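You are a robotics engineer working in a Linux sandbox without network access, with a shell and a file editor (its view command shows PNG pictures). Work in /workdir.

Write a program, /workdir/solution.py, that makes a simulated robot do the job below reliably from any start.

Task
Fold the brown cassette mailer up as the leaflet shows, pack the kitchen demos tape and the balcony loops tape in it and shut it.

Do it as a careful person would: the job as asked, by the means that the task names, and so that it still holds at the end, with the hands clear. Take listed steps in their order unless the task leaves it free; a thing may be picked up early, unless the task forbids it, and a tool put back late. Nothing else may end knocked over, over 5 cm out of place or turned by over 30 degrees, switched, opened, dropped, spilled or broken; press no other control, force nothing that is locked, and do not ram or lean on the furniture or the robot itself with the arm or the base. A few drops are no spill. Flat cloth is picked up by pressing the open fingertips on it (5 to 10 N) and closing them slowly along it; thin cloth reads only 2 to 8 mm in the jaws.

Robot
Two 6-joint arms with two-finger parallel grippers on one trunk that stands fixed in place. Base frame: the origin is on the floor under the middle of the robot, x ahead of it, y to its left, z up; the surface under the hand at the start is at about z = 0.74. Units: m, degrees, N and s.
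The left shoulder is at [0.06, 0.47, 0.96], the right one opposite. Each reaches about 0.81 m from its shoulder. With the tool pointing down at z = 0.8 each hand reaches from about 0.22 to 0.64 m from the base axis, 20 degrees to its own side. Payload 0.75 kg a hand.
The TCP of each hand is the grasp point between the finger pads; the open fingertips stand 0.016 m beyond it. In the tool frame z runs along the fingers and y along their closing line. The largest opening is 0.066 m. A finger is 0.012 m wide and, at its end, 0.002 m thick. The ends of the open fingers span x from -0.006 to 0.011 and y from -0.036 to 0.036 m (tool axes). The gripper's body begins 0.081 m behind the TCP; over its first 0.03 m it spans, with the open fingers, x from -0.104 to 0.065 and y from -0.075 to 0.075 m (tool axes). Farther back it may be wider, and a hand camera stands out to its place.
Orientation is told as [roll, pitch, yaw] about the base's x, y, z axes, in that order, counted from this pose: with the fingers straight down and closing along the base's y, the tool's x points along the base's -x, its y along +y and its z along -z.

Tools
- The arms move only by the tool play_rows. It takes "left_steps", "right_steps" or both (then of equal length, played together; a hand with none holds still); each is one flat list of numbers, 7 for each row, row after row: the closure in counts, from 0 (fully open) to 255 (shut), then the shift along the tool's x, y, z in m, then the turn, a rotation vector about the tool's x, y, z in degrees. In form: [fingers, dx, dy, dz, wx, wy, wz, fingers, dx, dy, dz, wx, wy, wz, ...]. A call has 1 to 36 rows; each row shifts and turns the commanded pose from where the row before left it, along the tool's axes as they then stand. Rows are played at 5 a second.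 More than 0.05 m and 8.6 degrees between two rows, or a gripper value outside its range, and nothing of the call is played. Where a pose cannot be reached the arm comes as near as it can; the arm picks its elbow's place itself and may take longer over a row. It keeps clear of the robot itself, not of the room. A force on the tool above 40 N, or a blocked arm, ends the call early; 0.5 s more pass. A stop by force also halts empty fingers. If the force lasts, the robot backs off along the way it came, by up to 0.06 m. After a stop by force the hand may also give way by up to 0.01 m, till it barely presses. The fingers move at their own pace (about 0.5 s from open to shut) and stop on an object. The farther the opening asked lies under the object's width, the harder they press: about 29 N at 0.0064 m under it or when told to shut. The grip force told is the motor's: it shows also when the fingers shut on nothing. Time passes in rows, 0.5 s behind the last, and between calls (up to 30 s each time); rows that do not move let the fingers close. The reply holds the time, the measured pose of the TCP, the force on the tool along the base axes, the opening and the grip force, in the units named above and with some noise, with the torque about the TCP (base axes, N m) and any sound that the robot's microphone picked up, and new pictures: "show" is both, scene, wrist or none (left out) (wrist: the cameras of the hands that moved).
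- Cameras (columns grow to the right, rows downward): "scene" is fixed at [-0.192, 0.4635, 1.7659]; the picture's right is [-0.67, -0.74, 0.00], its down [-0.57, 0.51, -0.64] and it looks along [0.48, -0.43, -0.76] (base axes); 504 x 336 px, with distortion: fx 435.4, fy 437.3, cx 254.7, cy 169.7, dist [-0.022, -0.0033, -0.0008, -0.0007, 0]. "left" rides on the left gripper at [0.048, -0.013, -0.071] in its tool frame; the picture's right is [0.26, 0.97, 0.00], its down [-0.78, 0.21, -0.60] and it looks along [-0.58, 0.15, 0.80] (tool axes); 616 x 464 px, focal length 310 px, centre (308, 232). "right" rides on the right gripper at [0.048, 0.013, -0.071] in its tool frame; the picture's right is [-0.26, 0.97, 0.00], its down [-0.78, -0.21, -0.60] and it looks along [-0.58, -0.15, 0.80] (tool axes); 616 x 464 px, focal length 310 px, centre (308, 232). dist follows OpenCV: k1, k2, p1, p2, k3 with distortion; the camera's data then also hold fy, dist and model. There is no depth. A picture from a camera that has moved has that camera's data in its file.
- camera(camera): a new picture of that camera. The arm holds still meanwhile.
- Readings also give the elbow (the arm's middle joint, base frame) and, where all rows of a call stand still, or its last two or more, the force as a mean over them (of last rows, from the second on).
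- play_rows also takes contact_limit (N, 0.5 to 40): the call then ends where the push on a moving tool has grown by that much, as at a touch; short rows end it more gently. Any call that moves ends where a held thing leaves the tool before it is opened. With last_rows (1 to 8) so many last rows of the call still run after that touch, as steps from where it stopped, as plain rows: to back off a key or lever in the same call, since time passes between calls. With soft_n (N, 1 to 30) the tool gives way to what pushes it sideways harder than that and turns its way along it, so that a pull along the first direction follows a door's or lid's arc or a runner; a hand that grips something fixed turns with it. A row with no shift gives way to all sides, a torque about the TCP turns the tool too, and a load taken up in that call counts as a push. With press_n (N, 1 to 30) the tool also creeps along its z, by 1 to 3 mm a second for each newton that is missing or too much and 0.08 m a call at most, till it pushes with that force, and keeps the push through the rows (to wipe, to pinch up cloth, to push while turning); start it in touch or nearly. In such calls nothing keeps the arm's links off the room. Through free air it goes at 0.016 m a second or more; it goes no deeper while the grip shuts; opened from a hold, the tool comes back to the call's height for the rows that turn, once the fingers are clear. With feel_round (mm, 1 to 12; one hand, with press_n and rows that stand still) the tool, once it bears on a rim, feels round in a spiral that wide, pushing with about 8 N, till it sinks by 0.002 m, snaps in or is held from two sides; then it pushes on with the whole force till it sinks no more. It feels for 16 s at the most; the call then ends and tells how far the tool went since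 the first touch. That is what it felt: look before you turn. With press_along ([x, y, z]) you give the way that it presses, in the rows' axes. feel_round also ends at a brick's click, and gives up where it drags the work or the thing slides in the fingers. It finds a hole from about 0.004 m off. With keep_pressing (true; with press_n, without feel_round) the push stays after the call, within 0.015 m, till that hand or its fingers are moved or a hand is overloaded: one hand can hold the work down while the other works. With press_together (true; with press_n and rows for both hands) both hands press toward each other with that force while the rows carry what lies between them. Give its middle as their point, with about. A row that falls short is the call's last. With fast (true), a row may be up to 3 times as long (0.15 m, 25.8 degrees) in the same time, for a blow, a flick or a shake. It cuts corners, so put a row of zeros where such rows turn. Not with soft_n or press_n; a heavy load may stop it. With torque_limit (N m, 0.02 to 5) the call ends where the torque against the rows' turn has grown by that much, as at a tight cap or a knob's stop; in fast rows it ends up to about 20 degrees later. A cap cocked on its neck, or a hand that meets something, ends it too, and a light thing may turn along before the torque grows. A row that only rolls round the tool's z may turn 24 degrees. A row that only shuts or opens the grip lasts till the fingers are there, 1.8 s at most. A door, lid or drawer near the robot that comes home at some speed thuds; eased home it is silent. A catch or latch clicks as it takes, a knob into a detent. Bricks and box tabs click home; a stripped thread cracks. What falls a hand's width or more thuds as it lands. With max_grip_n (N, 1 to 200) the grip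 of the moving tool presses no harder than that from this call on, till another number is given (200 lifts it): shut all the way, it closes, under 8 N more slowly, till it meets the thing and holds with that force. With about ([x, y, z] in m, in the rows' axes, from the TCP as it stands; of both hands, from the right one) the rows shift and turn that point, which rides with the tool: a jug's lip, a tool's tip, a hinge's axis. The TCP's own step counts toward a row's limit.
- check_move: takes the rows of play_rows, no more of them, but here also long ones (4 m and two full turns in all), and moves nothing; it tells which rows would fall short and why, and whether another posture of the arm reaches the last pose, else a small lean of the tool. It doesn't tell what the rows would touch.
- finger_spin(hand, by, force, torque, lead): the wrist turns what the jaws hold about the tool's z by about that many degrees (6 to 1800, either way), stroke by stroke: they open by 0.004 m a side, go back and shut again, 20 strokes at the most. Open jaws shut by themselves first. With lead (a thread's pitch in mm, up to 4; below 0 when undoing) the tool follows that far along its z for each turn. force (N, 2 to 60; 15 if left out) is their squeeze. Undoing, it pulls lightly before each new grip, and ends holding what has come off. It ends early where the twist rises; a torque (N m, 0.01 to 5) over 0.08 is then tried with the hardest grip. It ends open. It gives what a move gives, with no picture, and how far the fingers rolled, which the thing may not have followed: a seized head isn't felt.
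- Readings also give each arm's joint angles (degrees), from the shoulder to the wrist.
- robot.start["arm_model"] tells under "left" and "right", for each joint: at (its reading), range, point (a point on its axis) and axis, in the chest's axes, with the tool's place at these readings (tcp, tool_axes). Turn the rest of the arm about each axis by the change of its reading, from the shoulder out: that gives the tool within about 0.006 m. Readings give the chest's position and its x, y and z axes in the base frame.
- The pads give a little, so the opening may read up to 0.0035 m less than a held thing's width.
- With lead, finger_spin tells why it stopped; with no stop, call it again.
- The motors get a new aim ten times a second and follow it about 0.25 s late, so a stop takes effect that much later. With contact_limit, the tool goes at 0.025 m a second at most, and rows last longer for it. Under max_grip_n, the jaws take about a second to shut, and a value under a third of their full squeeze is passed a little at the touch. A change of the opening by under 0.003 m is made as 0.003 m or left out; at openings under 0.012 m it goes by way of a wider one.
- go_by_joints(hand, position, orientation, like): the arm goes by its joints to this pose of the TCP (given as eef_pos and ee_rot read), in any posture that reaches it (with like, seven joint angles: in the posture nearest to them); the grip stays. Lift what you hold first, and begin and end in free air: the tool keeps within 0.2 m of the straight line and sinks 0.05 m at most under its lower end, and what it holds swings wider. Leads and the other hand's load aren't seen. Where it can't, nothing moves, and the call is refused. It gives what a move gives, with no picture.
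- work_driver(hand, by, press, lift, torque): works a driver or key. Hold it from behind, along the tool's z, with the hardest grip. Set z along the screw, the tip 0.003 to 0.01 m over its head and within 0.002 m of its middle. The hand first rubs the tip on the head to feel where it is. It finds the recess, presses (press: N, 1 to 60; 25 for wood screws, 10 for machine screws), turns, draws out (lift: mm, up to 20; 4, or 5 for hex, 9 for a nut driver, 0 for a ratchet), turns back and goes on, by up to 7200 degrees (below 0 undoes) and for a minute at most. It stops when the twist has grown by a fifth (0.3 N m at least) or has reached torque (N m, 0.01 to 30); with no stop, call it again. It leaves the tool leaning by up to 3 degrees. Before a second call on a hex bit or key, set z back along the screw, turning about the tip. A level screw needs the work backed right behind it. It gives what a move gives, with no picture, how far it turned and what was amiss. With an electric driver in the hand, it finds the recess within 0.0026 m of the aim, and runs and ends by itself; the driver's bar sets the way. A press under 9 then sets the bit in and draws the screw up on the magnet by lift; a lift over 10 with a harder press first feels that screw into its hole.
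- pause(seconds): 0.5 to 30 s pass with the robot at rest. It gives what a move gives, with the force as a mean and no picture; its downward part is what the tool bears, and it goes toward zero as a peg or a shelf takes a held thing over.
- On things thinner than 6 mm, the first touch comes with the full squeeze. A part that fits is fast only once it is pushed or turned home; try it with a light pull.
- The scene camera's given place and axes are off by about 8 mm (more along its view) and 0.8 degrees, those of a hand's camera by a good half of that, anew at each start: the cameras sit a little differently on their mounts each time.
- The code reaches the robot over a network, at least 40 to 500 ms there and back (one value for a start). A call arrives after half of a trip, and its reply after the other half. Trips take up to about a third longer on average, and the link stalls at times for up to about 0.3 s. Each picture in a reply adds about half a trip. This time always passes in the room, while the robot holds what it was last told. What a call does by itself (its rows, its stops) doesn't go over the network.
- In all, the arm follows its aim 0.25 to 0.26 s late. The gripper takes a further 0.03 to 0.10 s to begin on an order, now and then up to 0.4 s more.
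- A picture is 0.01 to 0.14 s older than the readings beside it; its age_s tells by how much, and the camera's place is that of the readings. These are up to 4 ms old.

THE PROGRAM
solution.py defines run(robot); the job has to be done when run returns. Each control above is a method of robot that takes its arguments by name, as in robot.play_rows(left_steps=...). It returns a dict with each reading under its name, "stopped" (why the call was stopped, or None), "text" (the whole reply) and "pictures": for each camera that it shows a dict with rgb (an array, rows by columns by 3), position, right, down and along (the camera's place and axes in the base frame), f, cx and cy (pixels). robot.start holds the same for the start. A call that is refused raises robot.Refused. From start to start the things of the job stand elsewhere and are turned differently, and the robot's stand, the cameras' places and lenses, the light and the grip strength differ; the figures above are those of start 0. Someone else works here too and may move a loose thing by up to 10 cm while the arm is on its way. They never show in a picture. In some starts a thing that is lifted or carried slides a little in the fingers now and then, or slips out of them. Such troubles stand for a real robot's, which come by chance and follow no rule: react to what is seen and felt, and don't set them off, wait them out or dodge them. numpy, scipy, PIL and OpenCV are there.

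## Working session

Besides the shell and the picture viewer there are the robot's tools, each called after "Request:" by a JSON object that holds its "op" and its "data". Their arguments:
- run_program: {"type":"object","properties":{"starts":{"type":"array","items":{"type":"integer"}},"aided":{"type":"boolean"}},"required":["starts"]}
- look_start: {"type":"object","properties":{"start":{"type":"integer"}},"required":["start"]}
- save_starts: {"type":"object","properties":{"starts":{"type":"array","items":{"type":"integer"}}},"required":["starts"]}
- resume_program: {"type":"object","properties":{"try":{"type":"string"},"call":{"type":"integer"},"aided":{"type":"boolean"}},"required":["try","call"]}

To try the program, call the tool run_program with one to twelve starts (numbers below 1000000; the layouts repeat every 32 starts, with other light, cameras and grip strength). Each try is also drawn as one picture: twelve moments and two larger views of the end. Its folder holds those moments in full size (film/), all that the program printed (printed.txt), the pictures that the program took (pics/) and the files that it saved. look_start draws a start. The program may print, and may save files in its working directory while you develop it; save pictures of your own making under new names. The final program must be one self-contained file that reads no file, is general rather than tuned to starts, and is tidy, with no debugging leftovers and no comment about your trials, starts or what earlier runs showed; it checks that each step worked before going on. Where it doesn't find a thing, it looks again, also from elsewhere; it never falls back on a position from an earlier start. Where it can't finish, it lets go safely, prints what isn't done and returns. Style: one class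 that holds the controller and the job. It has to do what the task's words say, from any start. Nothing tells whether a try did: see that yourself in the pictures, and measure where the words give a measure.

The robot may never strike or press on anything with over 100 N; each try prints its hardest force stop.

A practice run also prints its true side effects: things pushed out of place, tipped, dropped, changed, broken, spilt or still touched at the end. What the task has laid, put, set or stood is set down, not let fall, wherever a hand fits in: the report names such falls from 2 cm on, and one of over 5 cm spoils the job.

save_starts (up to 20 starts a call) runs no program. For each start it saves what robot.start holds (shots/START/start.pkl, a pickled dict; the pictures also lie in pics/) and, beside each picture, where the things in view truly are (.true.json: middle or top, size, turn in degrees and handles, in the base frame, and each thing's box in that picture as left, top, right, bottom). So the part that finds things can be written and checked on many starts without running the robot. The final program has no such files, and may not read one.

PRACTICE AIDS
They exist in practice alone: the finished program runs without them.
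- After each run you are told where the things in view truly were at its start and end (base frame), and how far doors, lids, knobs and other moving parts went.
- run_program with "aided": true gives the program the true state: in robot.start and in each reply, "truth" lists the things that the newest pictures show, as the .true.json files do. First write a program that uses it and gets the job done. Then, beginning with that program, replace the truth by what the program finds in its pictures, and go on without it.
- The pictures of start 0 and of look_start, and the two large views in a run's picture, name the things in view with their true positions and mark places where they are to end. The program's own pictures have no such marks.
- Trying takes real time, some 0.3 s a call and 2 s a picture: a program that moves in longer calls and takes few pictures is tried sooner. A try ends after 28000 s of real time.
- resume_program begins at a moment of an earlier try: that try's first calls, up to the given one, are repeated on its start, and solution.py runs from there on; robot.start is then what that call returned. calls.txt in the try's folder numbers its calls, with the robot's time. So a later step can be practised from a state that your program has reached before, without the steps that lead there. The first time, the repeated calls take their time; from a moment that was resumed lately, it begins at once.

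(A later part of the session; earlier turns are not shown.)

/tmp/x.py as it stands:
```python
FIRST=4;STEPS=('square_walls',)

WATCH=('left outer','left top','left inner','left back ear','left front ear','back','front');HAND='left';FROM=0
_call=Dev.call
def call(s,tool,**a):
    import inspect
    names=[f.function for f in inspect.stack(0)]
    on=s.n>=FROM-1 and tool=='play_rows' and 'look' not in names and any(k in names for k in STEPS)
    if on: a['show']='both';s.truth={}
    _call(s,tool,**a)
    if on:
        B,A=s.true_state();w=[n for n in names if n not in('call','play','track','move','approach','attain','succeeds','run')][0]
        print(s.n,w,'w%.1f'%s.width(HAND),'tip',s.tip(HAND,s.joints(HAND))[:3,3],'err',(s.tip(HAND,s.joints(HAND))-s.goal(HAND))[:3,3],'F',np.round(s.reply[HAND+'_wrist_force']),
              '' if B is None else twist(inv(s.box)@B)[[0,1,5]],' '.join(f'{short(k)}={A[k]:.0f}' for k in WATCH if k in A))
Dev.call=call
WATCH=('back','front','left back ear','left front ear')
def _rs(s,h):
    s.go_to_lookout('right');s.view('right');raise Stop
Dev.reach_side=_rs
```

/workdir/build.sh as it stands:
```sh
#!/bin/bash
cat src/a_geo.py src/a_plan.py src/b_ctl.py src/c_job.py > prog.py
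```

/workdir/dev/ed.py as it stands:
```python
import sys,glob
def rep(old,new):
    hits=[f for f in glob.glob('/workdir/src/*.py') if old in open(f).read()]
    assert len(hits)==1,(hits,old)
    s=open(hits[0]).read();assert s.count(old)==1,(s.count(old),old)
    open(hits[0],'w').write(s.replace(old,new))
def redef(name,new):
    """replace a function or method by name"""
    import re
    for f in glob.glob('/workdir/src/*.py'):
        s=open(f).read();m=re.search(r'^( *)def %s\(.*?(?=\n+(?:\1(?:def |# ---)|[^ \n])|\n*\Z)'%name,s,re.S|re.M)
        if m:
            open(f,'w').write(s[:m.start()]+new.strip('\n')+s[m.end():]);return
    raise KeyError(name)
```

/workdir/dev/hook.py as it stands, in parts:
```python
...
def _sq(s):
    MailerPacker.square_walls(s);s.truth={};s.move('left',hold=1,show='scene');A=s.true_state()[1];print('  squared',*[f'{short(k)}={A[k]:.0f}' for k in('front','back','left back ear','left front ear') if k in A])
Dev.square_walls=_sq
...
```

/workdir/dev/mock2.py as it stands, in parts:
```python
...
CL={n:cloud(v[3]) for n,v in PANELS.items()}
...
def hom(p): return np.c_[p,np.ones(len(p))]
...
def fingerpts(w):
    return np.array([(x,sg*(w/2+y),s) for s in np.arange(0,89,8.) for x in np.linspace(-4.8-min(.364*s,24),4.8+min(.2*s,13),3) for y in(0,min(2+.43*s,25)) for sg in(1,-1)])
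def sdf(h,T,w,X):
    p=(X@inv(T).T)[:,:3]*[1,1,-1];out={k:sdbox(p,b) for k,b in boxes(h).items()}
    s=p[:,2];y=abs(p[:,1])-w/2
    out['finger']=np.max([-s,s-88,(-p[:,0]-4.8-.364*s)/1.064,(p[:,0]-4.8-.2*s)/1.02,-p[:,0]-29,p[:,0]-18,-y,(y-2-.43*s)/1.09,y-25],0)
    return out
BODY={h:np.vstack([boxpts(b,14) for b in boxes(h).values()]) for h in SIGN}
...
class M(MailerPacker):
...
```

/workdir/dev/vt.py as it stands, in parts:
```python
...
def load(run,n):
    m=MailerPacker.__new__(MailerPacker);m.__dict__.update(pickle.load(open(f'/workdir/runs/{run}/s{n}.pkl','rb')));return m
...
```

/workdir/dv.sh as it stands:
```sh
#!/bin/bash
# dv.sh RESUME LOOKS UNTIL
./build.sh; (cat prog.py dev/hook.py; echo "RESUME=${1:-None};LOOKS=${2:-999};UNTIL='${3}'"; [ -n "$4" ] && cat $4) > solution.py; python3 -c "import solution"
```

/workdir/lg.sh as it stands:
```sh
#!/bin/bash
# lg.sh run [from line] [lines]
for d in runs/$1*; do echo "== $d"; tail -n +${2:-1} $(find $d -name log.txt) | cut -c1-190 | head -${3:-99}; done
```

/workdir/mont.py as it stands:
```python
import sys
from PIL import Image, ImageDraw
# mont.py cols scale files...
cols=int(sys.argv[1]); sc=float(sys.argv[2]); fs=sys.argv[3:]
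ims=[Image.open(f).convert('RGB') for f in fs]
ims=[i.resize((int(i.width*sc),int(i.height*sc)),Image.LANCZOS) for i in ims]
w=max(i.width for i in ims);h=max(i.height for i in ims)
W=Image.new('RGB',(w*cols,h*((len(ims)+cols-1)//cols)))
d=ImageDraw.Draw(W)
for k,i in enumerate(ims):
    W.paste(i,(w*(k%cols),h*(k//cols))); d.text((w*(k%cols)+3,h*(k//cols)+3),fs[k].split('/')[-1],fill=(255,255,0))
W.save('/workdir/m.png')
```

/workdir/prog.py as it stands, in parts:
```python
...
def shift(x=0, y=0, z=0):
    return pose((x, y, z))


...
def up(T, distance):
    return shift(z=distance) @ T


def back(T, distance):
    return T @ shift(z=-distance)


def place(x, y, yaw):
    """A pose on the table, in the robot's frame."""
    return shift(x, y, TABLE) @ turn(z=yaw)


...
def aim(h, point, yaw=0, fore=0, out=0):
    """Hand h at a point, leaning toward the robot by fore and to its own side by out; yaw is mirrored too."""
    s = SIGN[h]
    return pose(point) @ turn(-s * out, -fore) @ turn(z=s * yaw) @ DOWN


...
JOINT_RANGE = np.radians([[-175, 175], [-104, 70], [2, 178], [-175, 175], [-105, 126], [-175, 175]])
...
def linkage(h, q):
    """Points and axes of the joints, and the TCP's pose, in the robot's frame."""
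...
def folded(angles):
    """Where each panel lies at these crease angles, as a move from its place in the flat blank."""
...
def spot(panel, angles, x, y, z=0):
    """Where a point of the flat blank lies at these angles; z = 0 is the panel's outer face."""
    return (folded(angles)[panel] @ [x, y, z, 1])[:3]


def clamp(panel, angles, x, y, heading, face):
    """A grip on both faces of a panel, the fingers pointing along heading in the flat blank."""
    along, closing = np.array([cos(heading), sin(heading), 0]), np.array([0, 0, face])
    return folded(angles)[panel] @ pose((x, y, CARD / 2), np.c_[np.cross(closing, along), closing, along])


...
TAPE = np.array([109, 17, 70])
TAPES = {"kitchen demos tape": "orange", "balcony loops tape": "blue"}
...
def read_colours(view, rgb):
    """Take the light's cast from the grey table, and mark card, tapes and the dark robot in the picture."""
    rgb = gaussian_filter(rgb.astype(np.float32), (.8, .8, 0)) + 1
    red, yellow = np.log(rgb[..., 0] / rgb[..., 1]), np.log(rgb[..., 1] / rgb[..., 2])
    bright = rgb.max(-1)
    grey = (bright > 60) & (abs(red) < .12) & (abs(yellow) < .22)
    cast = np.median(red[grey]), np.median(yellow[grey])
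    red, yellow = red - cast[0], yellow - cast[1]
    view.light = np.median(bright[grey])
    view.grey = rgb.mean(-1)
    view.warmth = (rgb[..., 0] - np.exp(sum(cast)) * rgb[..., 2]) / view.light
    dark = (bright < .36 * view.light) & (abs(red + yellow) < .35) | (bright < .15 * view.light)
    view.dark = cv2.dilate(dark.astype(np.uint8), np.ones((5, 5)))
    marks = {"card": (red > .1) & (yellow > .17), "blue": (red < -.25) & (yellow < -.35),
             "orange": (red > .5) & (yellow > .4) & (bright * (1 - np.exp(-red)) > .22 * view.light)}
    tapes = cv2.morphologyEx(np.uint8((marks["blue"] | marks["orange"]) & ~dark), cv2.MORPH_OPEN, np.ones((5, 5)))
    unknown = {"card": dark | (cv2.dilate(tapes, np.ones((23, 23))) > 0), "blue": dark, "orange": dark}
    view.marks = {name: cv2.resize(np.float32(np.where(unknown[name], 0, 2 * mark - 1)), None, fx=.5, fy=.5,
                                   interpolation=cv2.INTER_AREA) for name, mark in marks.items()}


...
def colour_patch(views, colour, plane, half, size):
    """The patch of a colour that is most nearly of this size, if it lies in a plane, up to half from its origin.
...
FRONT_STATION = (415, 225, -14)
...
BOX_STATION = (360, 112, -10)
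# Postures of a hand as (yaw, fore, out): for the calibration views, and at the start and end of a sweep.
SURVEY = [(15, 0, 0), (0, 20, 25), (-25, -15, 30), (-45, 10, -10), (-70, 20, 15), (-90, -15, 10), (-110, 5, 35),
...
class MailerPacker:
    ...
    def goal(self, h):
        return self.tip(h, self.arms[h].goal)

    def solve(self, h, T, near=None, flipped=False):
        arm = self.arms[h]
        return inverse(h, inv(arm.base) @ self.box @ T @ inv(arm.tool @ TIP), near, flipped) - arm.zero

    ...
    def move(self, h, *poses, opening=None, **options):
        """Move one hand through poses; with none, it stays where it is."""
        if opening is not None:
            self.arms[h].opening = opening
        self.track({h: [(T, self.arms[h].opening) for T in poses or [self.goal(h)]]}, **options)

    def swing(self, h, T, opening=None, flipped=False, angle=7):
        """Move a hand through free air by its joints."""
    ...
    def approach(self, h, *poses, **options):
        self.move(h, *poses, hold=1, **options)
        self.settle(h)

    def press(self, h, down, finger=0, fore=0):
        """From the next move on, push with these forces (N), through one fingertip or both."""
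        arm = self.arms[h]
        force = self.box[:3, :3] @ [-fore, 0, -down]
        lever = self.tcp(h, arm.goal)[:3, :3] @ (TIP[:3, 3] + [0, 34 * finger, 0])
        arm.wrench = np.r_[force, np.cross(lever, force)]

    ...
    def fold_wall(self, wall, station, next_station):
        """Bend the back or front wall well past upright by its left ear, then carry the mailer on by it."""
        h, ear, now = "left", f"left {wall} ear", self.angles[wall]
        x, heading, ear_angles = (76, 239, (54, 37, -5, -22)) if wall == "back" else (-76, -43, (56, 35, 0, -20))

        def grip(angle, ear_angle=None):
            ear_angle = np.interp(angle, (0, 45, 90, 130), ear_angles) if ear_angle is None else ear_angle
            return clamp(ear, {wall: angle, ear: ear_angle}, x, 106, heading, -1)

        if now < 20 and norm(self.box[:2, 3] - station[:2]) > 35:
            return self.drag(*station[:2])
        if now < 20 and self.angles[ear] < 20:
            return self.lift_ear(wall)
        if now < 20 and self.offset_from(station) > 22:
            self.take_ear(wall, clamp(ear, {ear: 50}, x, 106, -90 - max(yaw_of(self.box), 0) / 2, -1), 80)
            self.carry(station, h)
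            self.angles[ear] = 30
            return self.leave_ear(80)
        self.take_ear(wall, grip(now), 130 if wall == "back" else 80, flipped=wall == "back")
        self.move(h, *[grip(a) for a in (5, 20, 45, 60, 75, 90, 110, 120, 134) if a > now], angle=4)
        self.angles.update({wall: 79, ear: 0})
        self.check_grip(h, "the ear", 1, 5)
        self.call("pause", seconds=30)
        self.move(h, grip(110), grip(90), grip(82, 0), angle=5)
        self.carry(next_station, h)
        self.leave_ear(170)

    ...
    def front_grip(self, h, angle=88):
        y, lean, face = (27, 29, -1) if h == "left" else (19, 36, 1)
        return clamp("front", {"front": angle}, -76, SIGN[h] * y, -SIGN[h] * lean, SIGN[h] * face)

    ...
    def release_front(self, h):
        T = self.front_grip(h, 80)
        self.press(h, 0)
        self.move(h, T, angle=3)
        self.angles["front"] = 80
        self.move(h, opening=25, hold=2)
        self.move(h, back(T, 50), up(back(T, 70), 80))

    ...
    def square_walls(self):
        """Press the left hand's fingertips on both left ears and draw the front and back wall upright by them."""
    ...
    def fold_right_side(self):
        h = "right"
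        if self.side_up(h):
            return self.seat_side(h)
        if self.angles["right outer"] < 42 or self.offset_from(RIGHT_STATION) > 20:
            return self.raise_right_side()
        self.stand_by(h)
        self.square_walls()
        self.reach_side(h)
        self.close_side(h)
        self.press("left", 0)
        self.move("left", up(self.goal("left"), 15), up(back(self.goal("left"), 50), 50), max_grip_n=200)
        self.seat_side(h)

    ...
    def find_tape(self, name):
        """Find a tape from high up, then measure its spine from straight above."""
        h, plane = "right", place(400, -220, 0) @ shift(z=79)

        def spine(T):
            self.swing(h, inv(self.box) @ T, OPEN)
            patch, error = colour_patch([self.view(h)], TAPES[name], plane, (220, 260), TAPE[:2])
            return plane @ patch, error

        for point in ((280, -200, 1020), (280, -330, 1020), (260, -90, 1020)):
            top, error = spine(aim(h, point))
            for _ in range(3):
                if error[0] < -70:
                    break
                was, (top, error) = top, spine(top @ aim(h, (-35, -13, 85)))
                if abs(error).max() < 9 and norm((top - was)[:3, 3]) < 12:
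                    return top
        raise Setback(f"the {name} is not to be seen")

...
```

View /workdir/m.png

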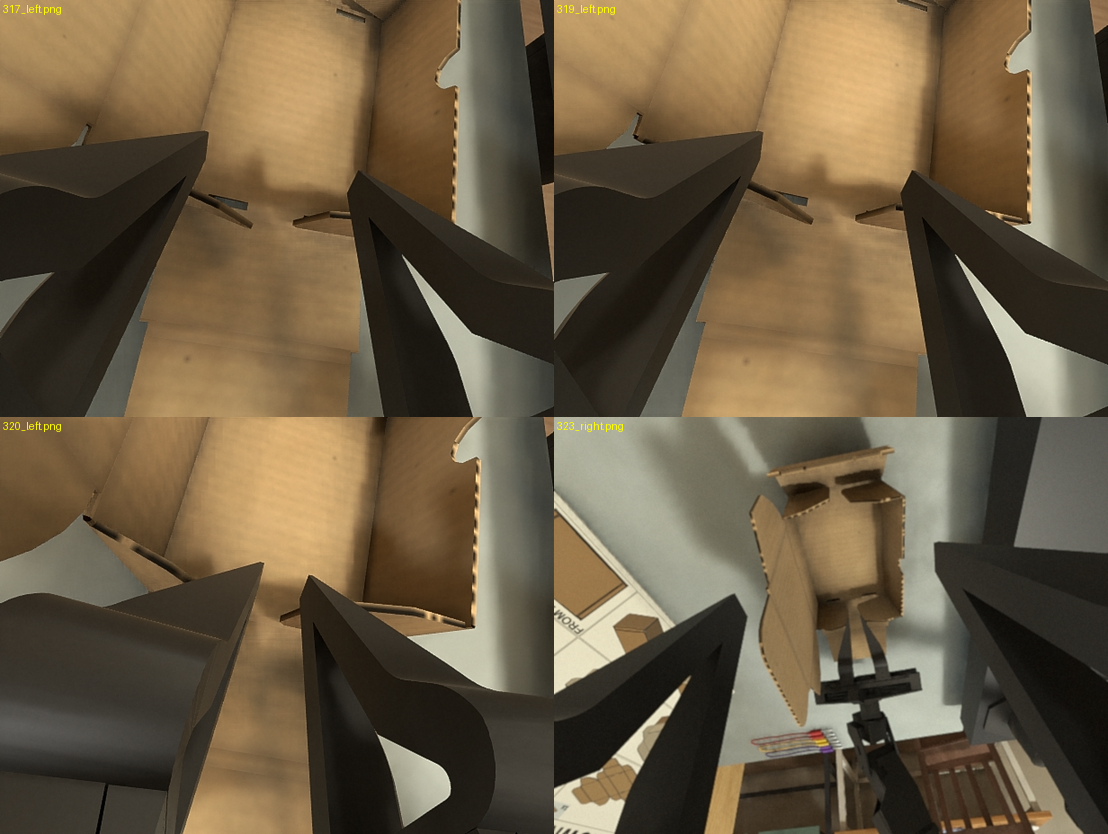

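```bash
cd /workdir && cat dev/mock2.py; cat dev/spoil.py | head -20
```

```text
"""offline check of prog.py: python3 dev/mock2.py layout [first stage] [last stage]"""
import sys,pickle,json,inspect
sys.path.insert(0,'/workdir')
from prog import *
import prog
np.set_printoptions(precision=1,suppress=True,linewidth=200)
def cloud(poly):
    p=np.array(poly,np.float32);g=np.stack(np.meshgrid(np.arange(p[:,0].min(),p[:,0].max()+1,6),np.arange(p[:,1].min(),p[:,1].max()+1,6)),-1).reshape(-1,2)
    g=[q for q in g if cv2.pointPolygonTest(p,(float(q[0]),float(q[1])),False)>=0]
    for a,b in zip(p,np.roll(p,1,0)): g+=[a+(b-a)*t for t in np.linspace(0,1,int(norm(b-a)/3)+2)]
    return np.c_[g,np.full(len(g),1.5),np.ones(len(g))]
CL={n:cloud(v[3]) for n,v in PANELS.items()}
def boxes(h):
    cy=-13 if h=='left' else 13
    return dict(rail=(-34,12,-77,77,88,113),cam=(10,59,cy-9,cy+9,82,105),motor=(-46,12,-20,20,113,150),d405=(-114,-45,-23,23,106,152),wrist=(-36,30,-30,30,150,240))
def boxpts(b,step=10):
    g=np.stack(np.meshgrid(*[np.linspace(b[2*i],b[2*i+1],int((b[2*i+1]-b[2*i])/step)+2) for i in range(3)]),-1).reshape(-1,3)
    return g[np.any([np.isclose(g[:,i],b[2*i+k]) for i in range(3) for k in(0,1)],0)]
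def hom(p): return np.c_[p,np.ones(len(p))]
def sdbox(p,b):
    d=np.maximum(np.array(b[::2])-p,p-np.array(b[1::2]));return norm(np.maximum(d,0),axis=1)+np.minimum(d.max(1),0)
def fingerpts(w):
    return np.array([(x,sg*(w/2+y),s) for s in np.arange(0,89,8.) for x in np.linspace(-4.8-min(.364*s,24),4.8+min(.2*s,13),3) for y in(0,min(2+.43*s,25)) for sg in(1,-1)])
def sdf(h,T,w,X):
    p=(X@inv(T).T)[:,:3]*[1,1,-1];out={k:sdbox(p,b) for k,b in boxes(h).items()}
    s=p[:,2];y=abs(p[:,1])-w/2
    out['finger']=np.max([-s,s-88,(-p[:,0]-4.8-.364*s)/1.064,(p[:,0]-4.8-.2*s)/1.02,-p[:,0]-29,p[:,0]-18,-y,(y-2-.43*s)/1.09,y-25],0)
    return out
BODY={h:np.vstack([boxpts(b,14) for b in boxes(h).values()]) for h in SIGN}
def truth_of(st):
    t={x['name']:x for c in('left','right','scene') for x in json.load(open(f'/workdir/shots/{st}/pics/000_{c}.true.json'))['things']}
    P=lambda x:place(1000*x['centre'][0],1000*x['centre'][1],(x['yaw']+180)%180-90)
    o={k:P(t[k]) for k in('brown cassette mailer','tape stand',*TAPES) if k in t};d={'kitchen demos tape':0,'tape stand':-40,'balcony loops tape':-80}
    k0=next(k for k in d if k in o)
    return {**{k:o[k0]@shift(y=d[k]-d[k0]) for k in d},**o}
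class Robot:
    Refused=RuntimeError
    def __init__(s,st): s.start=pickle.load(open(f'/workdir/shots/{st}/start.pkl','rb'))
class M(MailerPacker):
    def __init__(s,st):
        s.live=False;super().__init__(Robot(st));s.live=True;s.t=truth_of(st);s.box=s.t['brown cassette mailer'];s.rows=0;s.held=None;s.quiet=False;s.shown=set();s.worst={}
    def joints(s,h): return s.arms[h].goal if s.live else super().joints(h)
    def width(s,h): s.clicks=2;return s.arms[h].opening or 9
    def check_grip(s,*a): pass
    def settle(s,h): pass
    def view(s,h,picture=None): return SimpleNamespace(joints=s.joints(h),hand=h)
    views=[]
    def locate(s,views,changed): return SimpleNamespace(box=s.box,angles=s.angles,quality=1)
    def search_box(s,*a): return s.box
    def fit_tape(s,views,colour,g): return s.t[{v:k for k,v in TAPES.items()}[colour]]@shift(z=44),1
    def adjust(s,views):
        print('views',[sum(v.hand==h for v in views) for h in SIGN]);return True
    def call(s,tool,**a):
        s.reply={**s.reply,'stopped':None}
        if tool=='play_rows': s.rows+=len(a.get('left_steps') or a['right_steps'])/7+4
        if tool=='pause': s.rows+=5*a['seconds']
        if tool=='go_by_joints':
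            h=a['hand'];s.check([{h:(q,s.arms[h].opening)} for q in np.linspace(s.before,s.arms[h].goal,16)],True)
    def command(s,h,q):
        s.before=s.arms[h].goal;return super().command(h,q)
    def play(s,paths,**o):
        seq=[{} for _ in next(iter(paths.values()))]
        for h,p in paths.items():
            q=s.arms[h].goal
            for i,(T,w) in enumerate(p): q=s.solve(h,T,q);seq[i][h]=(q,w)
        s.check(seq);super().play(paths,**o)
    def check(s,seq,jump=False):
        names=[f.function for f in inspect.stack(0)];free='swing' in names or 'go_to_lookout' in names or 'look' in names
        rep={};F=folded(s.angles);last={h:a.goal for h,a in s.arms.items()}
        def note(k,v,i):
            if v<rep.get(k,(1e9,))[0]: rep[k]=(v,i)
        obj={k:CL[k]@(s.box@F[k]).T for k in CL}
        obj['stand']=hom(boxpts((-70,70,-65,65,0,27)))@s.t['tape stand'].T
        for n in TAPES:
            if n not in s.packed: obj[n[:3]]=hom(boxpts((-55,55,-8.5,8.5,9,79),8))@s.t[n].T
        key=list(obj);X=np.vstack(list(obj.values()));own=np.concatenate([[i]*len(v) for i,v in enumerate(obj.values())])
        for i,row in enumerate(seq):
            st={h:row.get(h,(a.goal,a.opening)) for h,a in s.arms.items()}
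            T={h:s.tcp(h,st[h][0])@TIP for h in SIGN};fp={h:fingerpts(st[h][1]) for h in SIGN}
            pts={h:hom(np.vstack([BODY[h],fp[h]])*[1,1,-1])@T[h].T for h in SIGN}
            fa={}
            for h in SIGN: p=linkage(h,st[h][0])[0];fa[h]=np.linspace(p[2],p[4],12)
            note('arm-arm',norm(fa['left'][:,None]-fa['right'][None],axis=2).min()-80,i)
            for h in SIGN:
                q,w=st[h];o=OTHER[h]
                for part,d in sdf(h,T[h],w,pts[o]).items(): note(f'{h[0]} {part}-other',d.min()-15,i)
                note(f'{h[0]} arm-other',norm(fa[h][:,None]-pts[o][None,::3,:3],axis=2).min()-40,i)
                if h not in row: continue
                m=np.degrees(np.minimum(q-JOINT_RANGE[:,0],JOINT_RANGE[:,1]-q));note(h[0]+" joint%d"%m.argmin(),m.min()-10,i);note(h[0]+' stretch',np.degrees(q[2])-30,i)
                if not jump: note(h[0]+' jump',25-np.degrees(abs(q-last[h])).max(),i)
                last[h]=q
                near=norm(X[:,:3]-T[h][:3,3],axis=1)<280
                if near.any():
                  for part,d in sdf(h,T[h],w,X[near]).items():
                    for k in np.unique(own[near][d<12]):
                        if part=='finger' and not free and key[k] in CL: continue
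                        note(f'{h[0]} {part}-{key[k]}',d[own[near]==k].min()-(10 if free else 6),i)
                d=norm(fa[h][:,None]-X[None,::5,:3],axis=2).min(0);note(f'{h[0]} arm-{key[own[::5][d.argmin()]]}',d.min()-40,i)
                Y=pts[h];n=len(fp[h]);note(h[0]+' plate',np.maximum(Y[:,0]-172,Y[:,2]-833).min()-13,i);note(h[0]+' table',Y[:-n,2].min()-748,i);note(h[0]+' tips-table',Y[-n:,2].min()-739.5,i)
        bad={k:v for k,v in rep.items() if v[0]<0}
        if bad:
            where=[f'{f.function}:{f.lineno}' for f in inspect.stack(0) if f.filename.endswith('prog.py') and f.function not in('play','track','move','approach','attain')]
            line=' '+' '.join(where)+(' JUMP' if jump else '')+f' {len(seq)} rows: '+', '.join(f'{k} {v:.0f}@{i}' for k,(v,i) in bad.items())
            if line not in s.shown: print(line)
            s.shown.add(line)
    def find_tape(s,name):
        def cp(views,colour,plane,half,size): return inv(plane)@s.t[name]@shift(z=79),np.zeros(2)
        prog.colour_patch=cp;return super().find_tape(name)
    def pack_tape(s,name):
        s.k=getattr(s,'k',0)+1;prog.colour_patch=lambda *a:(shift(0,-8),np.array([-99*(s.k%2),0]));super().pack_tape(name)
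def go(st,first=0,last=99):
    m=M(st)
    if first<=0: m.calibrate();m.look()
    for i,(name,done,step,changed) in enumerate(m.stages()):
        if i+1>last: break
        if i+1<first: chk=m.check;m.check=lambda *a:None
        else: print('STAGE',i+1,name,round(m.rows/5))
        for k in range(10):
            if done(): break
            try: step()
            except Setback as e:
                import traceback;print('  SETBACK',e,[f'{f.name}:{f.lineno}' for f in traceback.extract_tb(e.__traceback__)][1:]);return
            m.look(changed)
        else: print('NOT DONE')
        if i+1<first: del m.check
    print('time',m.rows/5)
if __name__=='__main__':
    go(*map(int,sys.argv[1:]))

FIRST=4
_track=Dev.track
def track(s,keys,**o):
    h=next(iter(keys));k=keys[h]
    if len(k)==7 and k[-1][1]==0 and k[0][1]==24 and h not in s.__dict__.setdefault('spoilt',[]):
        s.spoilt.append(h);print('spoil',h);_track(s,{h:[s.astride_side(h,w,z) for w,z in ((20,4),(15,4),(15,8),(40,8))]},step=4,hold=2)
    else: _track(s,keys,**o)
Dev.track=track
```

```bash
cd /workdir && cat > dev/fw.py <<'E'
import sys;sys.path.insert(0,'/workdir/dev')
from mock2 import *
m=M(2);h='left';ear='left front ear'
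def margins(st,a,e,heading,x=-76,y=106):
    m.box=place(*st);T=clamp(ear,{'front':a,ear:e},x,y,heading,-1)
    try:q=m.solve(h,T)
    except Setback: return None
    mm=np.degrees(np.minimum(q-JOINT_RANGE[:,0],JOINT_RANGE[:,1]-q))
    W=m.box@T;fp=fingerpts(0);Y=hom(np.vstack([BODY[h],fp])*[1,1,-1])@W.T;n=len(fp)
    F=folded({'back':77,'front':a,ear:e});X=np.vstack([CL[k]@(m.box@F[k]).T for k in CL if 'front' not in k]);own=sum([[k]*len(CL[k]) for k in CL if 'front' not in k],[])
    d=np.min(list(sdf(h,W,0,X).values()),0);p=linkage(h,q)[0]
    return f'a{a} e{e} hd{heading} q{np.degrees(q).round()} jm{mm.min():.0f}/{mm.argmin()} plate{np.maximum(Y[:,0]-172,Y[:,2]-833).min():.0f} body{Y[:-n,2].min()-740:.0f} fing{Y[-n:,2].min()-740:.0f} wrist z{p[4][2]-740:.0f} card {d.min():.0f} {own[d.argmin()]}'
for a,e in ((0,56),(90,0),(134,-20),(140,-25),(148,-20),(148,-30),(148,-40),(152,-40)):
    for hd in (-43,)+((-30,) if a>140 else ()): print(margins(FRONT_STATION,a,e,hd))
E
python3 dev/fw.py
```

```text
a0 e56 hd-43 q[   5.   31.  155.  146.   61. -142.] jm23/2 plate31 body22 fing19 wrist z147 card 26 left outer
a90 e0 hd-43 q[ -2.  33. 116.  51.  58.  35.] jm37/1 plate155 body25 fing22 wrist z180 card 17 left outer
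a134 e-20 hd-43 q[ 2. 43. 97. 35. 77. 95.] jm27/1 plate197 body24 fing22 wrist z172 card 16 left outer
a140 e-25 hd-43 q[  3.  43.  95.  33.  79. 104.] jm27/1 plate203 body26 fing23 wrist z173 card 18 left outer
a148 e-20 hd-43 q[  3.  51.  85.  32.  90. 107.] jm19/1 plate227 body7 fing19 wrist z147 card 7 left inner
a148 e-20 hd-30 q[  8.  54.  76.  23.  98. 111.] jm16/1 plate229 body13 fing20 wrist z152 card 3 left back ear
a148 e-30 hd-43 q[  4.  46.  91.  31.  83. 115.] jm24/1 plate209 body26 fing23 wrist z171 card 18 left outer
a148 e-30 hd-30 q[  9.  50.  81.  22.  92. 120.] jm20/1 plate226 body26 fing23 wrist z170 card 5 left wing
a148 e-40 hd-43 q[  6.  41.  96.  28.  76. 124.] jm29/1 plate192 body44 fing27 wrist z192 card 21 left outer
a148 e-40 hd-30 q[ 10.  46.  85.  20.  88. 130.] jm24/1 plate221 body40 fing26 wrist z187 card 6 left wing
a152 e-40 hd-43 q[  6.  43.  92.  28.  81. 127.] jm27/1 plate200 body38 fing25 wrist z185 card 20 left wing
a152 e-40 hd-30 q[ 10.  49.  81.  20.  92. 132.] jm21/1 plate225 body33 fing25 wrist z177 card 2 left wing
```

```bash
cd /workdir && ls runs/072_start38/pics | tail -62 | grep png | tr '\n' ' '; sed -n 384,394p runs/072_start38/calls.txt | cut -c1-150; python3 - <<'E'
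import pickle
n,v,t=pickle.load(open('/workdir/runs/072_start38/tape425.pkl','rb'));print([x['n'] for x in v])
E
```

```text
436_right.png 438_right.png 440_right.png 443_left.png 444_right.png 447_right.png 449_right.png 451_right.png 454_left.png 455_right.png 458_right.png 460_right.png 463_right.png 466_left.png 467_right.png 470_right.png 472_right.png 474_right.png 476_right.png 499_left.png 500_right.png 514_left.png 515_right.png 532_left.png 533_right.png 553_left.png 554_right.png 572_left.png 573_right.png 591_left.png 592_right.png 384 1027.2 s play_rows
385 1030.4 s play_rows
386 1031.4 s play_rows
387 1032.9 s play_rows
388 1033.9 s play_rows
389 1036.3 s play_rows
390 1037.3 s play_rows
391 1041.1 s play_rows
392 1044.3 s play_rows
393 1045.3 s play_rows
394 1046.4 s play_rows
[419, 421, 423, 425]
```

```bash
cd /workdir && P=runs/072_start38/pics; python3 mont.py 4 .5 $P/436_right.png $P/438_right.png $P/440_right.png $P/447_right.png $P/470_right.png $P/472_right.png $P/474_right.png $P/476_right.png
```

```text
(no output)
```

View /workdir/m.png

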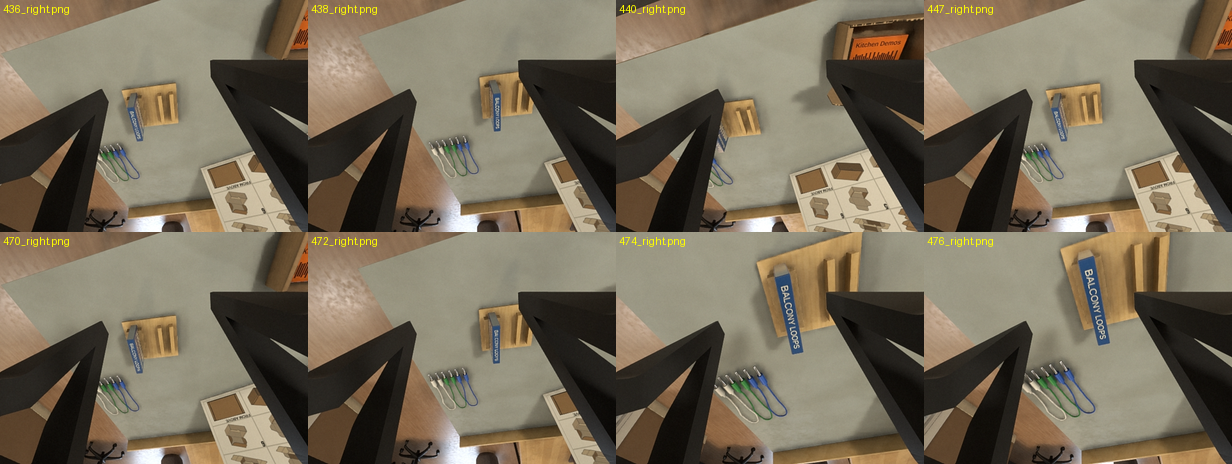

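```bash
cd /workdir && cat > dev/tp.py <<'E'
import sys,glob,pickle;sys.path.insert(0,'/workdir')
from prog import *
np.set_printoptions(precision=1,suppress=True,linewidth=200)
plane=place(400,-220,0)@shift(z=79);ims=[]
for f in sorted(glob.glob(f'runs/{sys.argv[1]}/tape*.pkl')):
    name,vs,t=pickle.load(open(f,'rb'));out=[]
    for d in vs:
        v=SimpleNamespace(**d);rgb=cv2.imdecode(d['png'],1);read_colours(v,rgb)
        P,e=colour_patch([v],TAPES[name],plane,(220,260),TAPE[:2]);P=plane@P
        out.append(f"{(P[:2,3]-(np.array(t['centre'][:2])*1000 if t else 0)).round()} e{e.round()}")
        m=cv2.resize(v.marks[TAPES[name]],None,fx=2,fy=2,interpolation=0);rgb[m>0]=(255,0,255);ims.append(rgb[40:340,180:480,::-1])
    print(f[5:16],name[:3],*out)
if len(sys.argv)>2: cv2.imwrite('m.png',np.hstack(ims[-4:]))
E
python3 dev/tp.py '0[57][562]_*'; python3 dev/tp.py 072_start38 x >/dev/null
```

```text
055_start11 kit [-3. -1.] e[3. 7.] [-1.  1.] e[-1.  1.]
055_start11 bal [-0.  2.] e[-2. -2.] [-1.  1.] e[-3. -2.]
055_start14 kit [  15. -108.] e[-109  -17] [-26. -17.] e[-32.  39.] [5. 2.] e[-3.  3.] [6. 3.] e[-3. -0.]
055_start14 bal [7. 3.] e[-3. -2.] [7. 3.] e[-3. -2.]
055_start16 kit [-26. -15.] e[-30.  14.] [ 7. -3.] e[-3.  0.] [ 8. -3.] e[-2.  0.]
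055_start16 bal [ 7. -2.] e[-2. -1.] [ 7. -3.] e[-3. -2.]
055_start20 kit [-16.  -1.] e[21. 14.] [-4. -2.] e[-2.  1.] [-3. -3.] e[-2. -0.]
055_start20 bal [102. -72.] e[-77.  14.] [-4. -3.] e[-4. -2.] [-4. -3.] e[-3. -2.]
055_start7/ kit [-4.  2.] e[-1.  2.] [-3.  2.] e[-2.  0.]
055_start7/ bal [117. -76.] e[-79.  -4.] [-4.  2.] e[-2. -3.] [-3.  3.] e[-2. -2.]
056_start32 kit [-15.   3.] e[10. 21.] [-6. -0.] e[-3.  2.]
056_start32 bal [ 54. -68.] e[-81.  -6.] [-8.  0.] e[-4. -2.] [-7. -0.] e[-4. -2.]
056_start35 kit [-7.  4.] e[ 8. 12.] [-1.  1.] e[-3.  1.]
056_start35 bal [-1.  3.] e[-3. -1.] [-1.  1.] e[-3. -2.]
056_start42 kit [6. 7.] e[-2.  3.] [5. 6.] e[-2. -0.]
056_start42 bal [7. 7.] e[-4. -2.] [7. 6.] e[-3. -2.]
056_start57 kit [ -41. -128.] e[-109  -17] [ -41. -128.] e[-109  -17] [4. 4.] e[-3.  2.] [4. 4.] e[-3.  0.]
056_start57 bal [4. 4.] e[-4. -3.] [5. 5.] e[-4. -2.]
056_start58 kit [2. 2.] e[-2.  3.] [1. 1.] e[-3.  1.]
056_start58 bal [2. 2.] e[-4. -2.] [1. 1.] e[-4. -2.]
072_start33 kit [-0. -6.] e[-1.  3.] [-0. -4.] e[-2. -0.]
072_start33 bal [102. -82.] e[-81.  -9.] [-1. -5.] e[-2. -2.] [-1. -4.] e[-2. -2.]
072_start33 bal [-1. -4.] e[-3. -3.] [-1. -4.] e[-2. -2.]
072_start36 kit [ 2. -2.] e[-3.  1.] [ 2. -2.] e[-3. -0.]
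072_start36 bal [ 2. -1.] e[-4. -3.] [ 1. -1.] e[-4. -2.]
072_start38 kit [-7. -2.] e[-3.  1.] [-7. -1.] e[-2. -0.]
072_start38 bal [ 78. -90.] e[-82.  -4.] [-24.  -0.] e[-38.  -3.] [-8. -2.] e[-3. -2.] [-7. -2.] e[-4. -2.]
072_start41 kit [ 3. -1.] e[-2.  2.] [ 2. -1.] e[-3.  0.]
072_start41 bal [104. -68.] e[-84.  -8.] [-17.  -3.] e[-38.  -3.] [ 1. -1.] e[-3. -2.] [ 2. -1.] e[-3. -2.]
```

View /workdir/m.png

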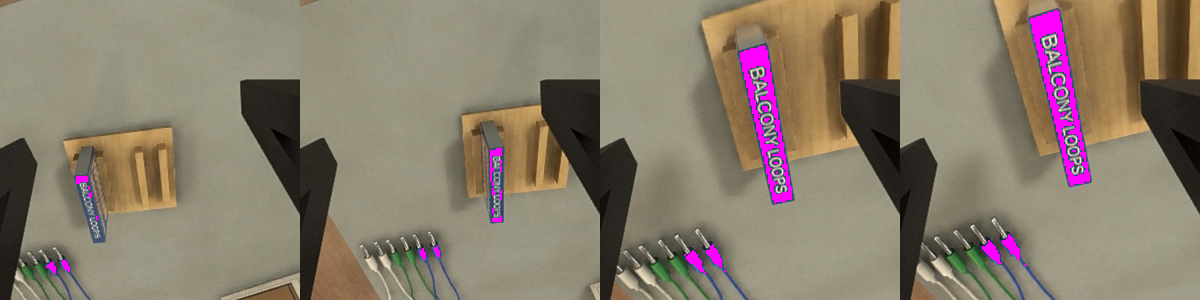

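```bash
cd /workdir && python3 - <<'E'
import sys;sys.path.insert(0,'dev')
from ed import *
rep('"blue": (red < -.25) & (yellow < -.35)','"blue": (red < -.14) & (yellow < -.2)')
rep('''        x, heading, ear_angles = (76, 239, (54, 37, -5, -22)) if wall == "back" else (-76, -43, (56, 35, 0, -20))

        def grip(angle, ear_angle=None):
            ear_angle = np.interp(angle, (0, 45, 90, 130), ear_angles) if ear_angle is None else ear_angle
''','''        x, heading, ear_angles, most, rest = WALL_FOLDS[wall]

        def grip(angle, ear_angle=None):
            ear_angle = np.interp(angle, (0, 45, 90, 130, 150), ear_angles) if ear_angle is None else ear_angle
''')
rep('''(5, 20, 45, 60, 75, 90, 110, 120, 134) if a > now], angle=4)
        self.angles.update({wall: 79, ear: 0})''','''(5, 20, 45, 60, 75, 90, 110, 120, 130, most) if a > now], angle=4)
        self.angles.update({wall: rest, ear: 0})''')
rep('self.move(h, grip(110), grip(90), grip(82, 0), angle=5)','self.move(h, grip(130), grip(110), grip(rest + 11), grip(rest + 3, 0), angle=5)')
rep('''# Postures of a hand as''','''# For each long wall: the grip's x and heading on its ear, the ear's course, the deepest bend, the angle at rest.
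WALL_FOLDS = {"back": (76, 239, (54, 37, -5, -22, -22), 134, 79), "front": (-76, -43, (56, 35, 0, -20, -31), 150, 88)}
# Postures of a hand as''')
rep('''        T = self.front_grip(h, 80)
        self.press(h, 0)
        self.move(h, T, angle=3)
        self.angles["front"] = 80
''','''        T = self.front_grip(h)
        self.press(h, 0)
        self.move(h, T)
''')
redef('square_walls','''
    def square_back(self):
        """Press the left fingertips on the left back ear and draw the back wall upright by it."""
        h, ear = "left", "left back ear"

        def on_ear(angle):
            point = spot(ear, {"back": angle, ear: min(self.angles[ear] - 4, 80)}, 99, 115, 1.5)
            return aim(h, point - (6, 0, 2), 90, 0, 50) @ shift(8.4, 0, 10)

        course = [on_ear(angle) for angle in np.linspace(self.angles["back"], 92, 7)]
        self.swing(h, up(back(course[0], 40), 50), 0)
        self.approach(h, up(course[0], 12))
        self.move(h, course[0], step=4)
        self.press(h, 10)
        self.move(h, course[0], *course, step=8, hold=3)
        self.angles["back"] = 90
''')
rep('self.square_walls()','self.square_back()')
rep('up(back(self.goal("left"), 50), 50), max_grip_n=200)','up(back(self.goal("left"), 50), 50))')
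rep('((280, -200, 1020), (280, -330, 1020), (260, -90, 1020))','((310, -220, 980), (340, -330, 980), (280, -100, 1020), (260, -280, 1020))')
E
sed -i 's/square_walls/square_back/g' dev/hook.py; ./build.sh; python3 dev/tp.py '0[57][562]_*'; python3 dev/mock2.py 2 2 5 2>&1 | cut -c1-220
```

```text
055_start11 kit [-3. -1.] e[3. 7.] [-1.  1.] e[-1.  1.]
055_start11 bal [-0.  1.] e[-2. -1.] [-1.  1.] e[-2. -1.]
055_start14 kit [  15. -108.] e[-109  -17] [-26. -17.] e[-32.  39.] [5. 2.] e[-3.  3.] [6. 3.] e[-3. -0.]
055_start14 bal [7. 3.] e[-1. -1.] [6. 3.] e[-3. -1.]
055_start16 kit [-26. -15.] e[-30.  14.] [ 7. -3.] e[-3.  0.] [ 8. -3.] e[-2.  0.]
055_start16 bal [ 7. -1.] e[-1.  2.] [ 7. -3.] e[-2. -1.]
055_start20 kit [-16.  -1.] e[21. 14.] [-4. -2.] e[-2.  1.] [-3. -3.] e[-2. -0.]
055_start20 bal [102. -74.] e[-71.  18.] [-4. -3.] e[-2. -1.] [-4. -3.] e[-2. -1.]
055_start7/ kit [-4.  2.] e[-1.  2.] [-3.  2.] e[-2.  0.]
055_start7/ bal [-5.  3.] e[-1.  0.] [-4.  2.] e[-0. -1.] [-3.  3.] e[-2. -1.]
056_start32 kit [-15.   3.] e[10. 21.] [-6. -0.] e[-3.  2.]
056_start32 bal [ 55. -79.] e[-74.  16.] [-8.  0.] e[-2.  1.] [-7. -0.] e[-3. -1.]
056_start35 kit [-7.  4.] e[ 8. 12.] [-1.  1.] e[-3.  1.]
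056_start35 bal [-3.  9.] e[-1. 15.] [-1.  1.] e[-2. -1.]
056_start42 kit [6. 7.] e[-2.  3.] [5. 6.] e[-2. -0.]
056_start42 bal [7. 7.] e[-3.  1.] [7. 6.] e[-2. -1.]
056_start57 kit [ -41. -128.] e[-109  -17] [ -41. -128.] e[-109  -17] [4. 4.] e[-3.  2.] [4. 4.] e[-3.  0.]
056_start57 bal [4. 4.] e[-1. -0.] [5. 5.] e[-3. -1.]
056_start58 kit [2. 2.] e[-2.  3.] [1. 1.] e[-3.  1.]
056_start58 bal [2. 2.] e[-2.  1.] [1. 1.] e[-3. -1.]
072_start33 kit [-0. -6.] e[-1.  3.] [-0. -4.] e[-2. -0.]
072_start33 bal [-1. -4.] e[-1. -1.] [-1. -4.] e[1. 0.] [-1. -4.] e[-2. -1.]
072_start33 bal [-1. -4.] e[-1. -1.] [-1. -4.] e[-1. -1.]
072_start36 kit [ 2. -2.] e[-3.  1.] [ 2. -2.] e[-3. -0.]
072_start36 bal [ 2. -1.] e[-2. -1.] [ 1. -1.] e[-3. -1.]
072_start38 kit [-7. -2.] e[-3.  1.] [-7. -1.] e[-2. -0.]
072_start38 bal [-7. -1.] e[-2. -1.] [-7. -2.] e[-1. -0.] [-8. -2.] e[-2. -1.] [-7. -2.] e[-3. -1.]
072_start41 kit [ 3. -1.] e[-2.  2.] [ 2. -1.] e[-3.  0.]
072_start41 bal [2. 1.] e[-3. -0.] [-0. -1.] e[-2. -1.] [ 1. -1.] e[-2. -1.] [ 2. -1.] e[-2. -1.]
STAGE 2 front wall up 119
STAGE 3 left ears in 228
 hold_front:922 fold_ears:962 5 rows: r joint1 -1@3
 hold_front:923 fold_ears:962 3 rows: r joint1 -1@0
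 hold_front:927 fold_ears:962 1 rows: r joint1 -1@0
 hold_front:930 fold_ears:962 2 rows: r joint1 -1@0
 sweep_ear:951 fold_ears:965 20 rows: l d405-left wing -4@17
 sweep_ear:954 fold_ears:965 8 rows: l d405-left wing -4@0
 release_front:935 fold_ears:967 1 rows: r joint1 -1@0
 release_front:936 fold_ears:967 3 rows: r joint1 -1@0
STAGE 4 right ears in 344
STAGE 5 right side rolled 467
 roll_over:1062 close_side:1075 fold_right_side:1132 12 rows: r rail-right inner -9@10
 close_side:1078 fold_right_side:1132 10 rows: r joint1 -2@7, r rail-right inner -18@5
 close_side:1080 fold_right_side:1132 10 rows: r joint1 -1@0, r rail-right inner -18@2
 close_side:1084 fold_right_side:1132 3 rows: r rail-right inner -18@0
 close_side:1085 fold_right_side:1132 1 rows: r rail-right inner -8@0
 close_side:1086 fold_right_side:1132 7 rows: r rail-right inner -8@0
 close_side:1089 fold_right_side:1132 10 rows: r rail-right inner -18@4
 close_side:1091 fold_right_side:1132 2 rows: r rail-right inner -18@0
 close_side:1093 fold_right_side:1132 5 rows: r rail-right inner -18@0
 swing:634 go_to_lookout:694 look:734 27 rows: l finger-left wing -7@0
time 632.6
```

```bash
cd /workdir && sed -i 's/np.hstack(ims\[-4:\])/np.hstack(ims[:4])/' dev/tp.py && python3 dev/tp.py 056_start57 x >/dev/null; cp m.png /tmp/a.png; python3 dev/tp.py 055_start14 x >/dev/null; cp m.png /tmp/b.png; python3 mont.py 1 1 /tmp/a.png /tmp/b.png
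```

```text
(no output)
```

View /workdir/m.png

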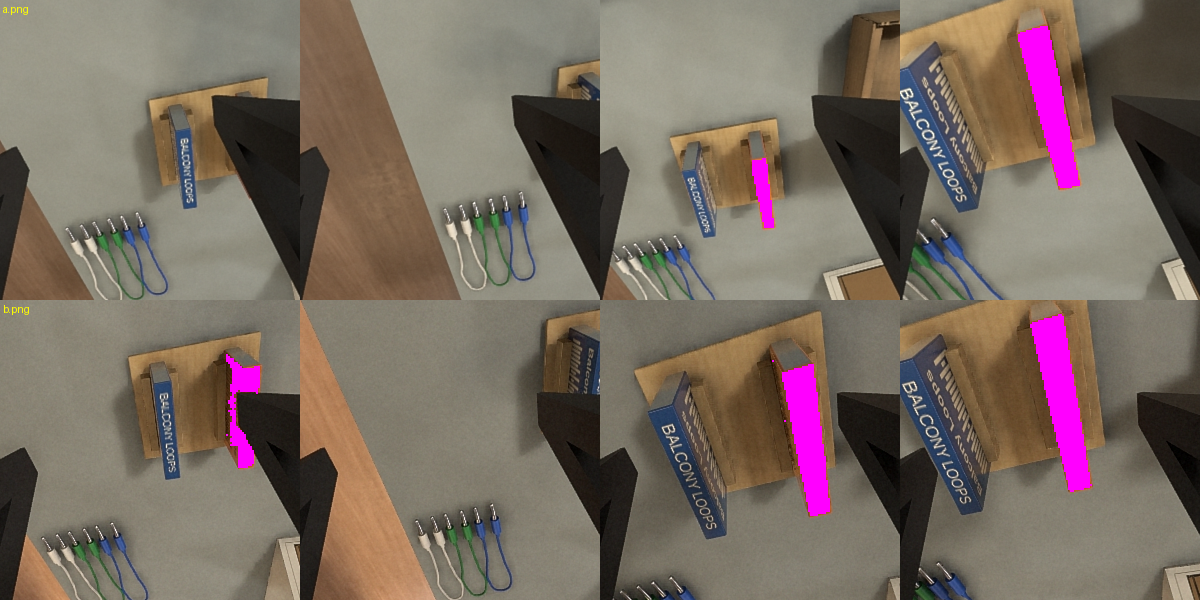

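```bash
cd /workdir && python3 - <<'E'
import sys;sys.path.insert(0,'dev')
from ed import *
rep('((310, -220, 980), (340, -330, 980), (280, -100, 1020), (260, -280, 1020))','((300, -180, 1000), (330, -280, 980), (280, -80, 1010), (260, -320, 1020))')
E
echo FIRST=1 >/tmp/x.py; ./dv.sh "('072_start44',161)" 8 fold_left_side /tmp/x.py
```

```text
(no output)
```

Request:
{"op": "resume_program", "data": {"try": "072_start44", "call": 161, "aided": true}}

```text
start 44: the program ran to its end; ended at 947 s after 144 calls; force stops 0; side effects: none; picture: runs/074_start44/film.png
truly, at the start (base frame, m): brown cassette mailer middle [0.298, 0.127, 0.741], turned -71.0 degrees; kitchen demos tape middle [0.387, -0.116, 0.784], turned -94.0 degrees; brown cassette mailer inside top [0.302, 0.128, 0.743], turned -71.0 degrees; balcony loops tape middle [0.381, -0.196, 0.784], turned -94.0 degrees; tape stand middle [0.384, -0.156, 0.753], turned -94.0 degrees; brown cassette mailer right inner wall middle [0.355, -0.04, 0.741], turned to 0.0 degrees (shut 90.0, open 0.0); brown cassette mailer right wall top middle [0.345, -0.01, 0.741], turned to 0.0 degrees (shut 90.0, open 0.0); brown cassette mailer right outer wall middle [0.335, 0.02, 0.741], turned to -0.0 degrees (shut 90.0, open 0.0); brown cassette mailer left back ear middle [0.34, 0.25, 0.741], turned to 0.0 degrees (shut 90.0, open 0.0); brown cassette mailer back wall middle [0.375, 0.153, 0.741], turned to -0.0 degrees (shut 90.0, open 0.0); brown cassette mailer left lid wing middle [0.421, 0.267, 0.741], turned to 0.0 degrees (shut 90.0, open 0.0); brown cassette mailer lid middle [0.451, 0.179, 0.741], turned to -0.0 degrees (shut 90.0, open 0.0); blue synth plug middle [0.52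, -0.306, 0.747], turned -90.0 degrees; brown cassette mailer left outer wall middle [0.261, 0.233, 0.741], turned to -0.0 degrees (shut 90.0, open 0.0); brown cassette mailer right front ear middle [0.256, 0.003, 0.741], turned to -0.0 degrees (shut 90.0, open 0.0); brown cassette mailer right back ear middle [0.407, 0.055, 0.741], turned to 0.0 degrees (shut 90.0, open 0.0)
truly, at the end (base frame, m): brown cassette mailer middle [0.339, 0.119, 0.741], turned -96.0 degrees; kitchen demos tape middle [0.387, -0.116, 0.784], turned -94.0 degrees; brown cassette mailer inside top [0.343, 0.119, 0.743], turned -96.0 degrees; balcony loops tape middle [0.381, -0.196, 0.784], turned -94.0 degrees; brown cassette mailer tuck flap middle [0.388, 0.114, 0.927], turned to -0.0 degrees (shut 90.0, open 0.0); brown cassette mailer right lid wing middle [0.381, 0.022, 0.851], turned to -1.3 degrees (shut 90.0, open 0.0); brown cassette mailer left lid wing middle [0.398, 0.207, 0.851], turned to 0.3 degrees (shut 90.0, open 0.0); brown cassette mailer lid middle [0.389, 0.114, 0.85], turned to -0.3 degrees (shut 90.0, open 0.0); brown cassette mailer right wall top middle [0.331, 0.039, 0.799], turned to 93.1 degrees (shut 90.0, open 0.0); brown cassette mailer right outer wall middle [0.33, 0.036, 0.771], turned to 89.5 degrees (shut 90.0, open 0.0); brown cassette mailer right inner wall middle [0.331, 0.043, 0.771], turned to 86.2 degrees (shut 90.0, open 0.0); brown cassette mailer left front ear middle [0.316, 0.203, 0.77], turned to 85.7 degrees (shut 90.0, open 0.0); brown cassette mailer right front ear middle [0.3, 0.042, 0.77], turned to 89.4 degrees (shut 90.0, open 0.0); brown cassette mailer left back ear middle [0.378, 0.205, 0.769], turned to 66.5 degrees (shut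 90.0, open 0.0); brown cassette mailer left inner wall middle [0.356, 0.295, 0.75], turned to 0.6 degrees (shut 90.0, open 0.0); brown cassette mailer left wall top middle [0.353, 0.263, 0.747], turned to 0.7 degrees (shut 90.0, open 0.0)
truly, parts that move: brown cassette mailer right inner wall turns from 90 (shut) to 0 (open) degrees: 0 at the start, 0 to 111.1 on the way, 86.2 at the end; brown cassette mailer right wall top turns from 90 (shut) to 0 (open) degrees: 0 at the start, 0 to 94.2 on the way, 93.1 at the end; brown cassette mailer right outer wall turns from 90 (shut) to 0 (open) degrees: -0 at the start, -0 to 90.5 on the way, 89.5 at the end; brown cassette mailer left back ear turns from 90 (shut) to 0 (open) degrees: 0 at the start, -21 to 133.1 on the way, 66.5 at the end; brown cassette mailer back wall turns from 90 (shut) to 0 (open) degrees: -0 at the start, -0.1 to 132.1 on the way, 91 at the end; brown cassette mailer left lid wing turns from 90 (shut) to 0 (open) degrees: 0 at the start, 0 to 0.5 on the way, 0.3 at the end; brown cassette mailer lid turns from 90 (shut) to 0 (open) degrees: -0 at the start, -0.3 to 0.4 on the way, -0.3 at the end; brown cassette mailer left outer wall turns from 90 (shut) to 0 (open) degrees: -0 at the start, -0 to 22.1 on the way, 4.7 at the end
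0 setbacks; stopped by hook
```

```bash
cd /workdir && ./lg.sh 074
```

```text
== runs/074_start44
180 t480 box 356,194,-3 e[-2.6  1.9 -0.4] q0.92 c0 fr=86 lfe=4/2 rfe=0/-5
211 t612 box 356,197,-3 e[-2.6  1.5 -0.4] q0.93 c1 fr=86 ba=62 lfe=81/86 lbe=85/79 rfe=0/-5
242 t750 box 359,197,-2 e[-2.3  1.4 -0.2] q0.96 c1 fr=87/86 ba=61/61 lfe=81/86 lbe=84/79 rfe=81/86 rbe=82/80
269 t848 box 336,126,-5 e[-2.3  1.9  0.2] q0.85 c1 fr=87/86 ba=63/63 lfe=79/86 lbe=84/79 lo=0/9 ro=51/51 rt=28/28 ri=2/1
  squared fr=86 ba=92 lbe=78 lfe=86
  286 heard click, click
  close_side calls 10
305 t947 box 336,121,-6 e[-3.2  2.   0. ] q0.85 c1 fr=88/88 ba=91/91 lfe=78/86 lbe=84/66 ro=91/90 rt=90/93 ri=90/86
stopped by hook
```

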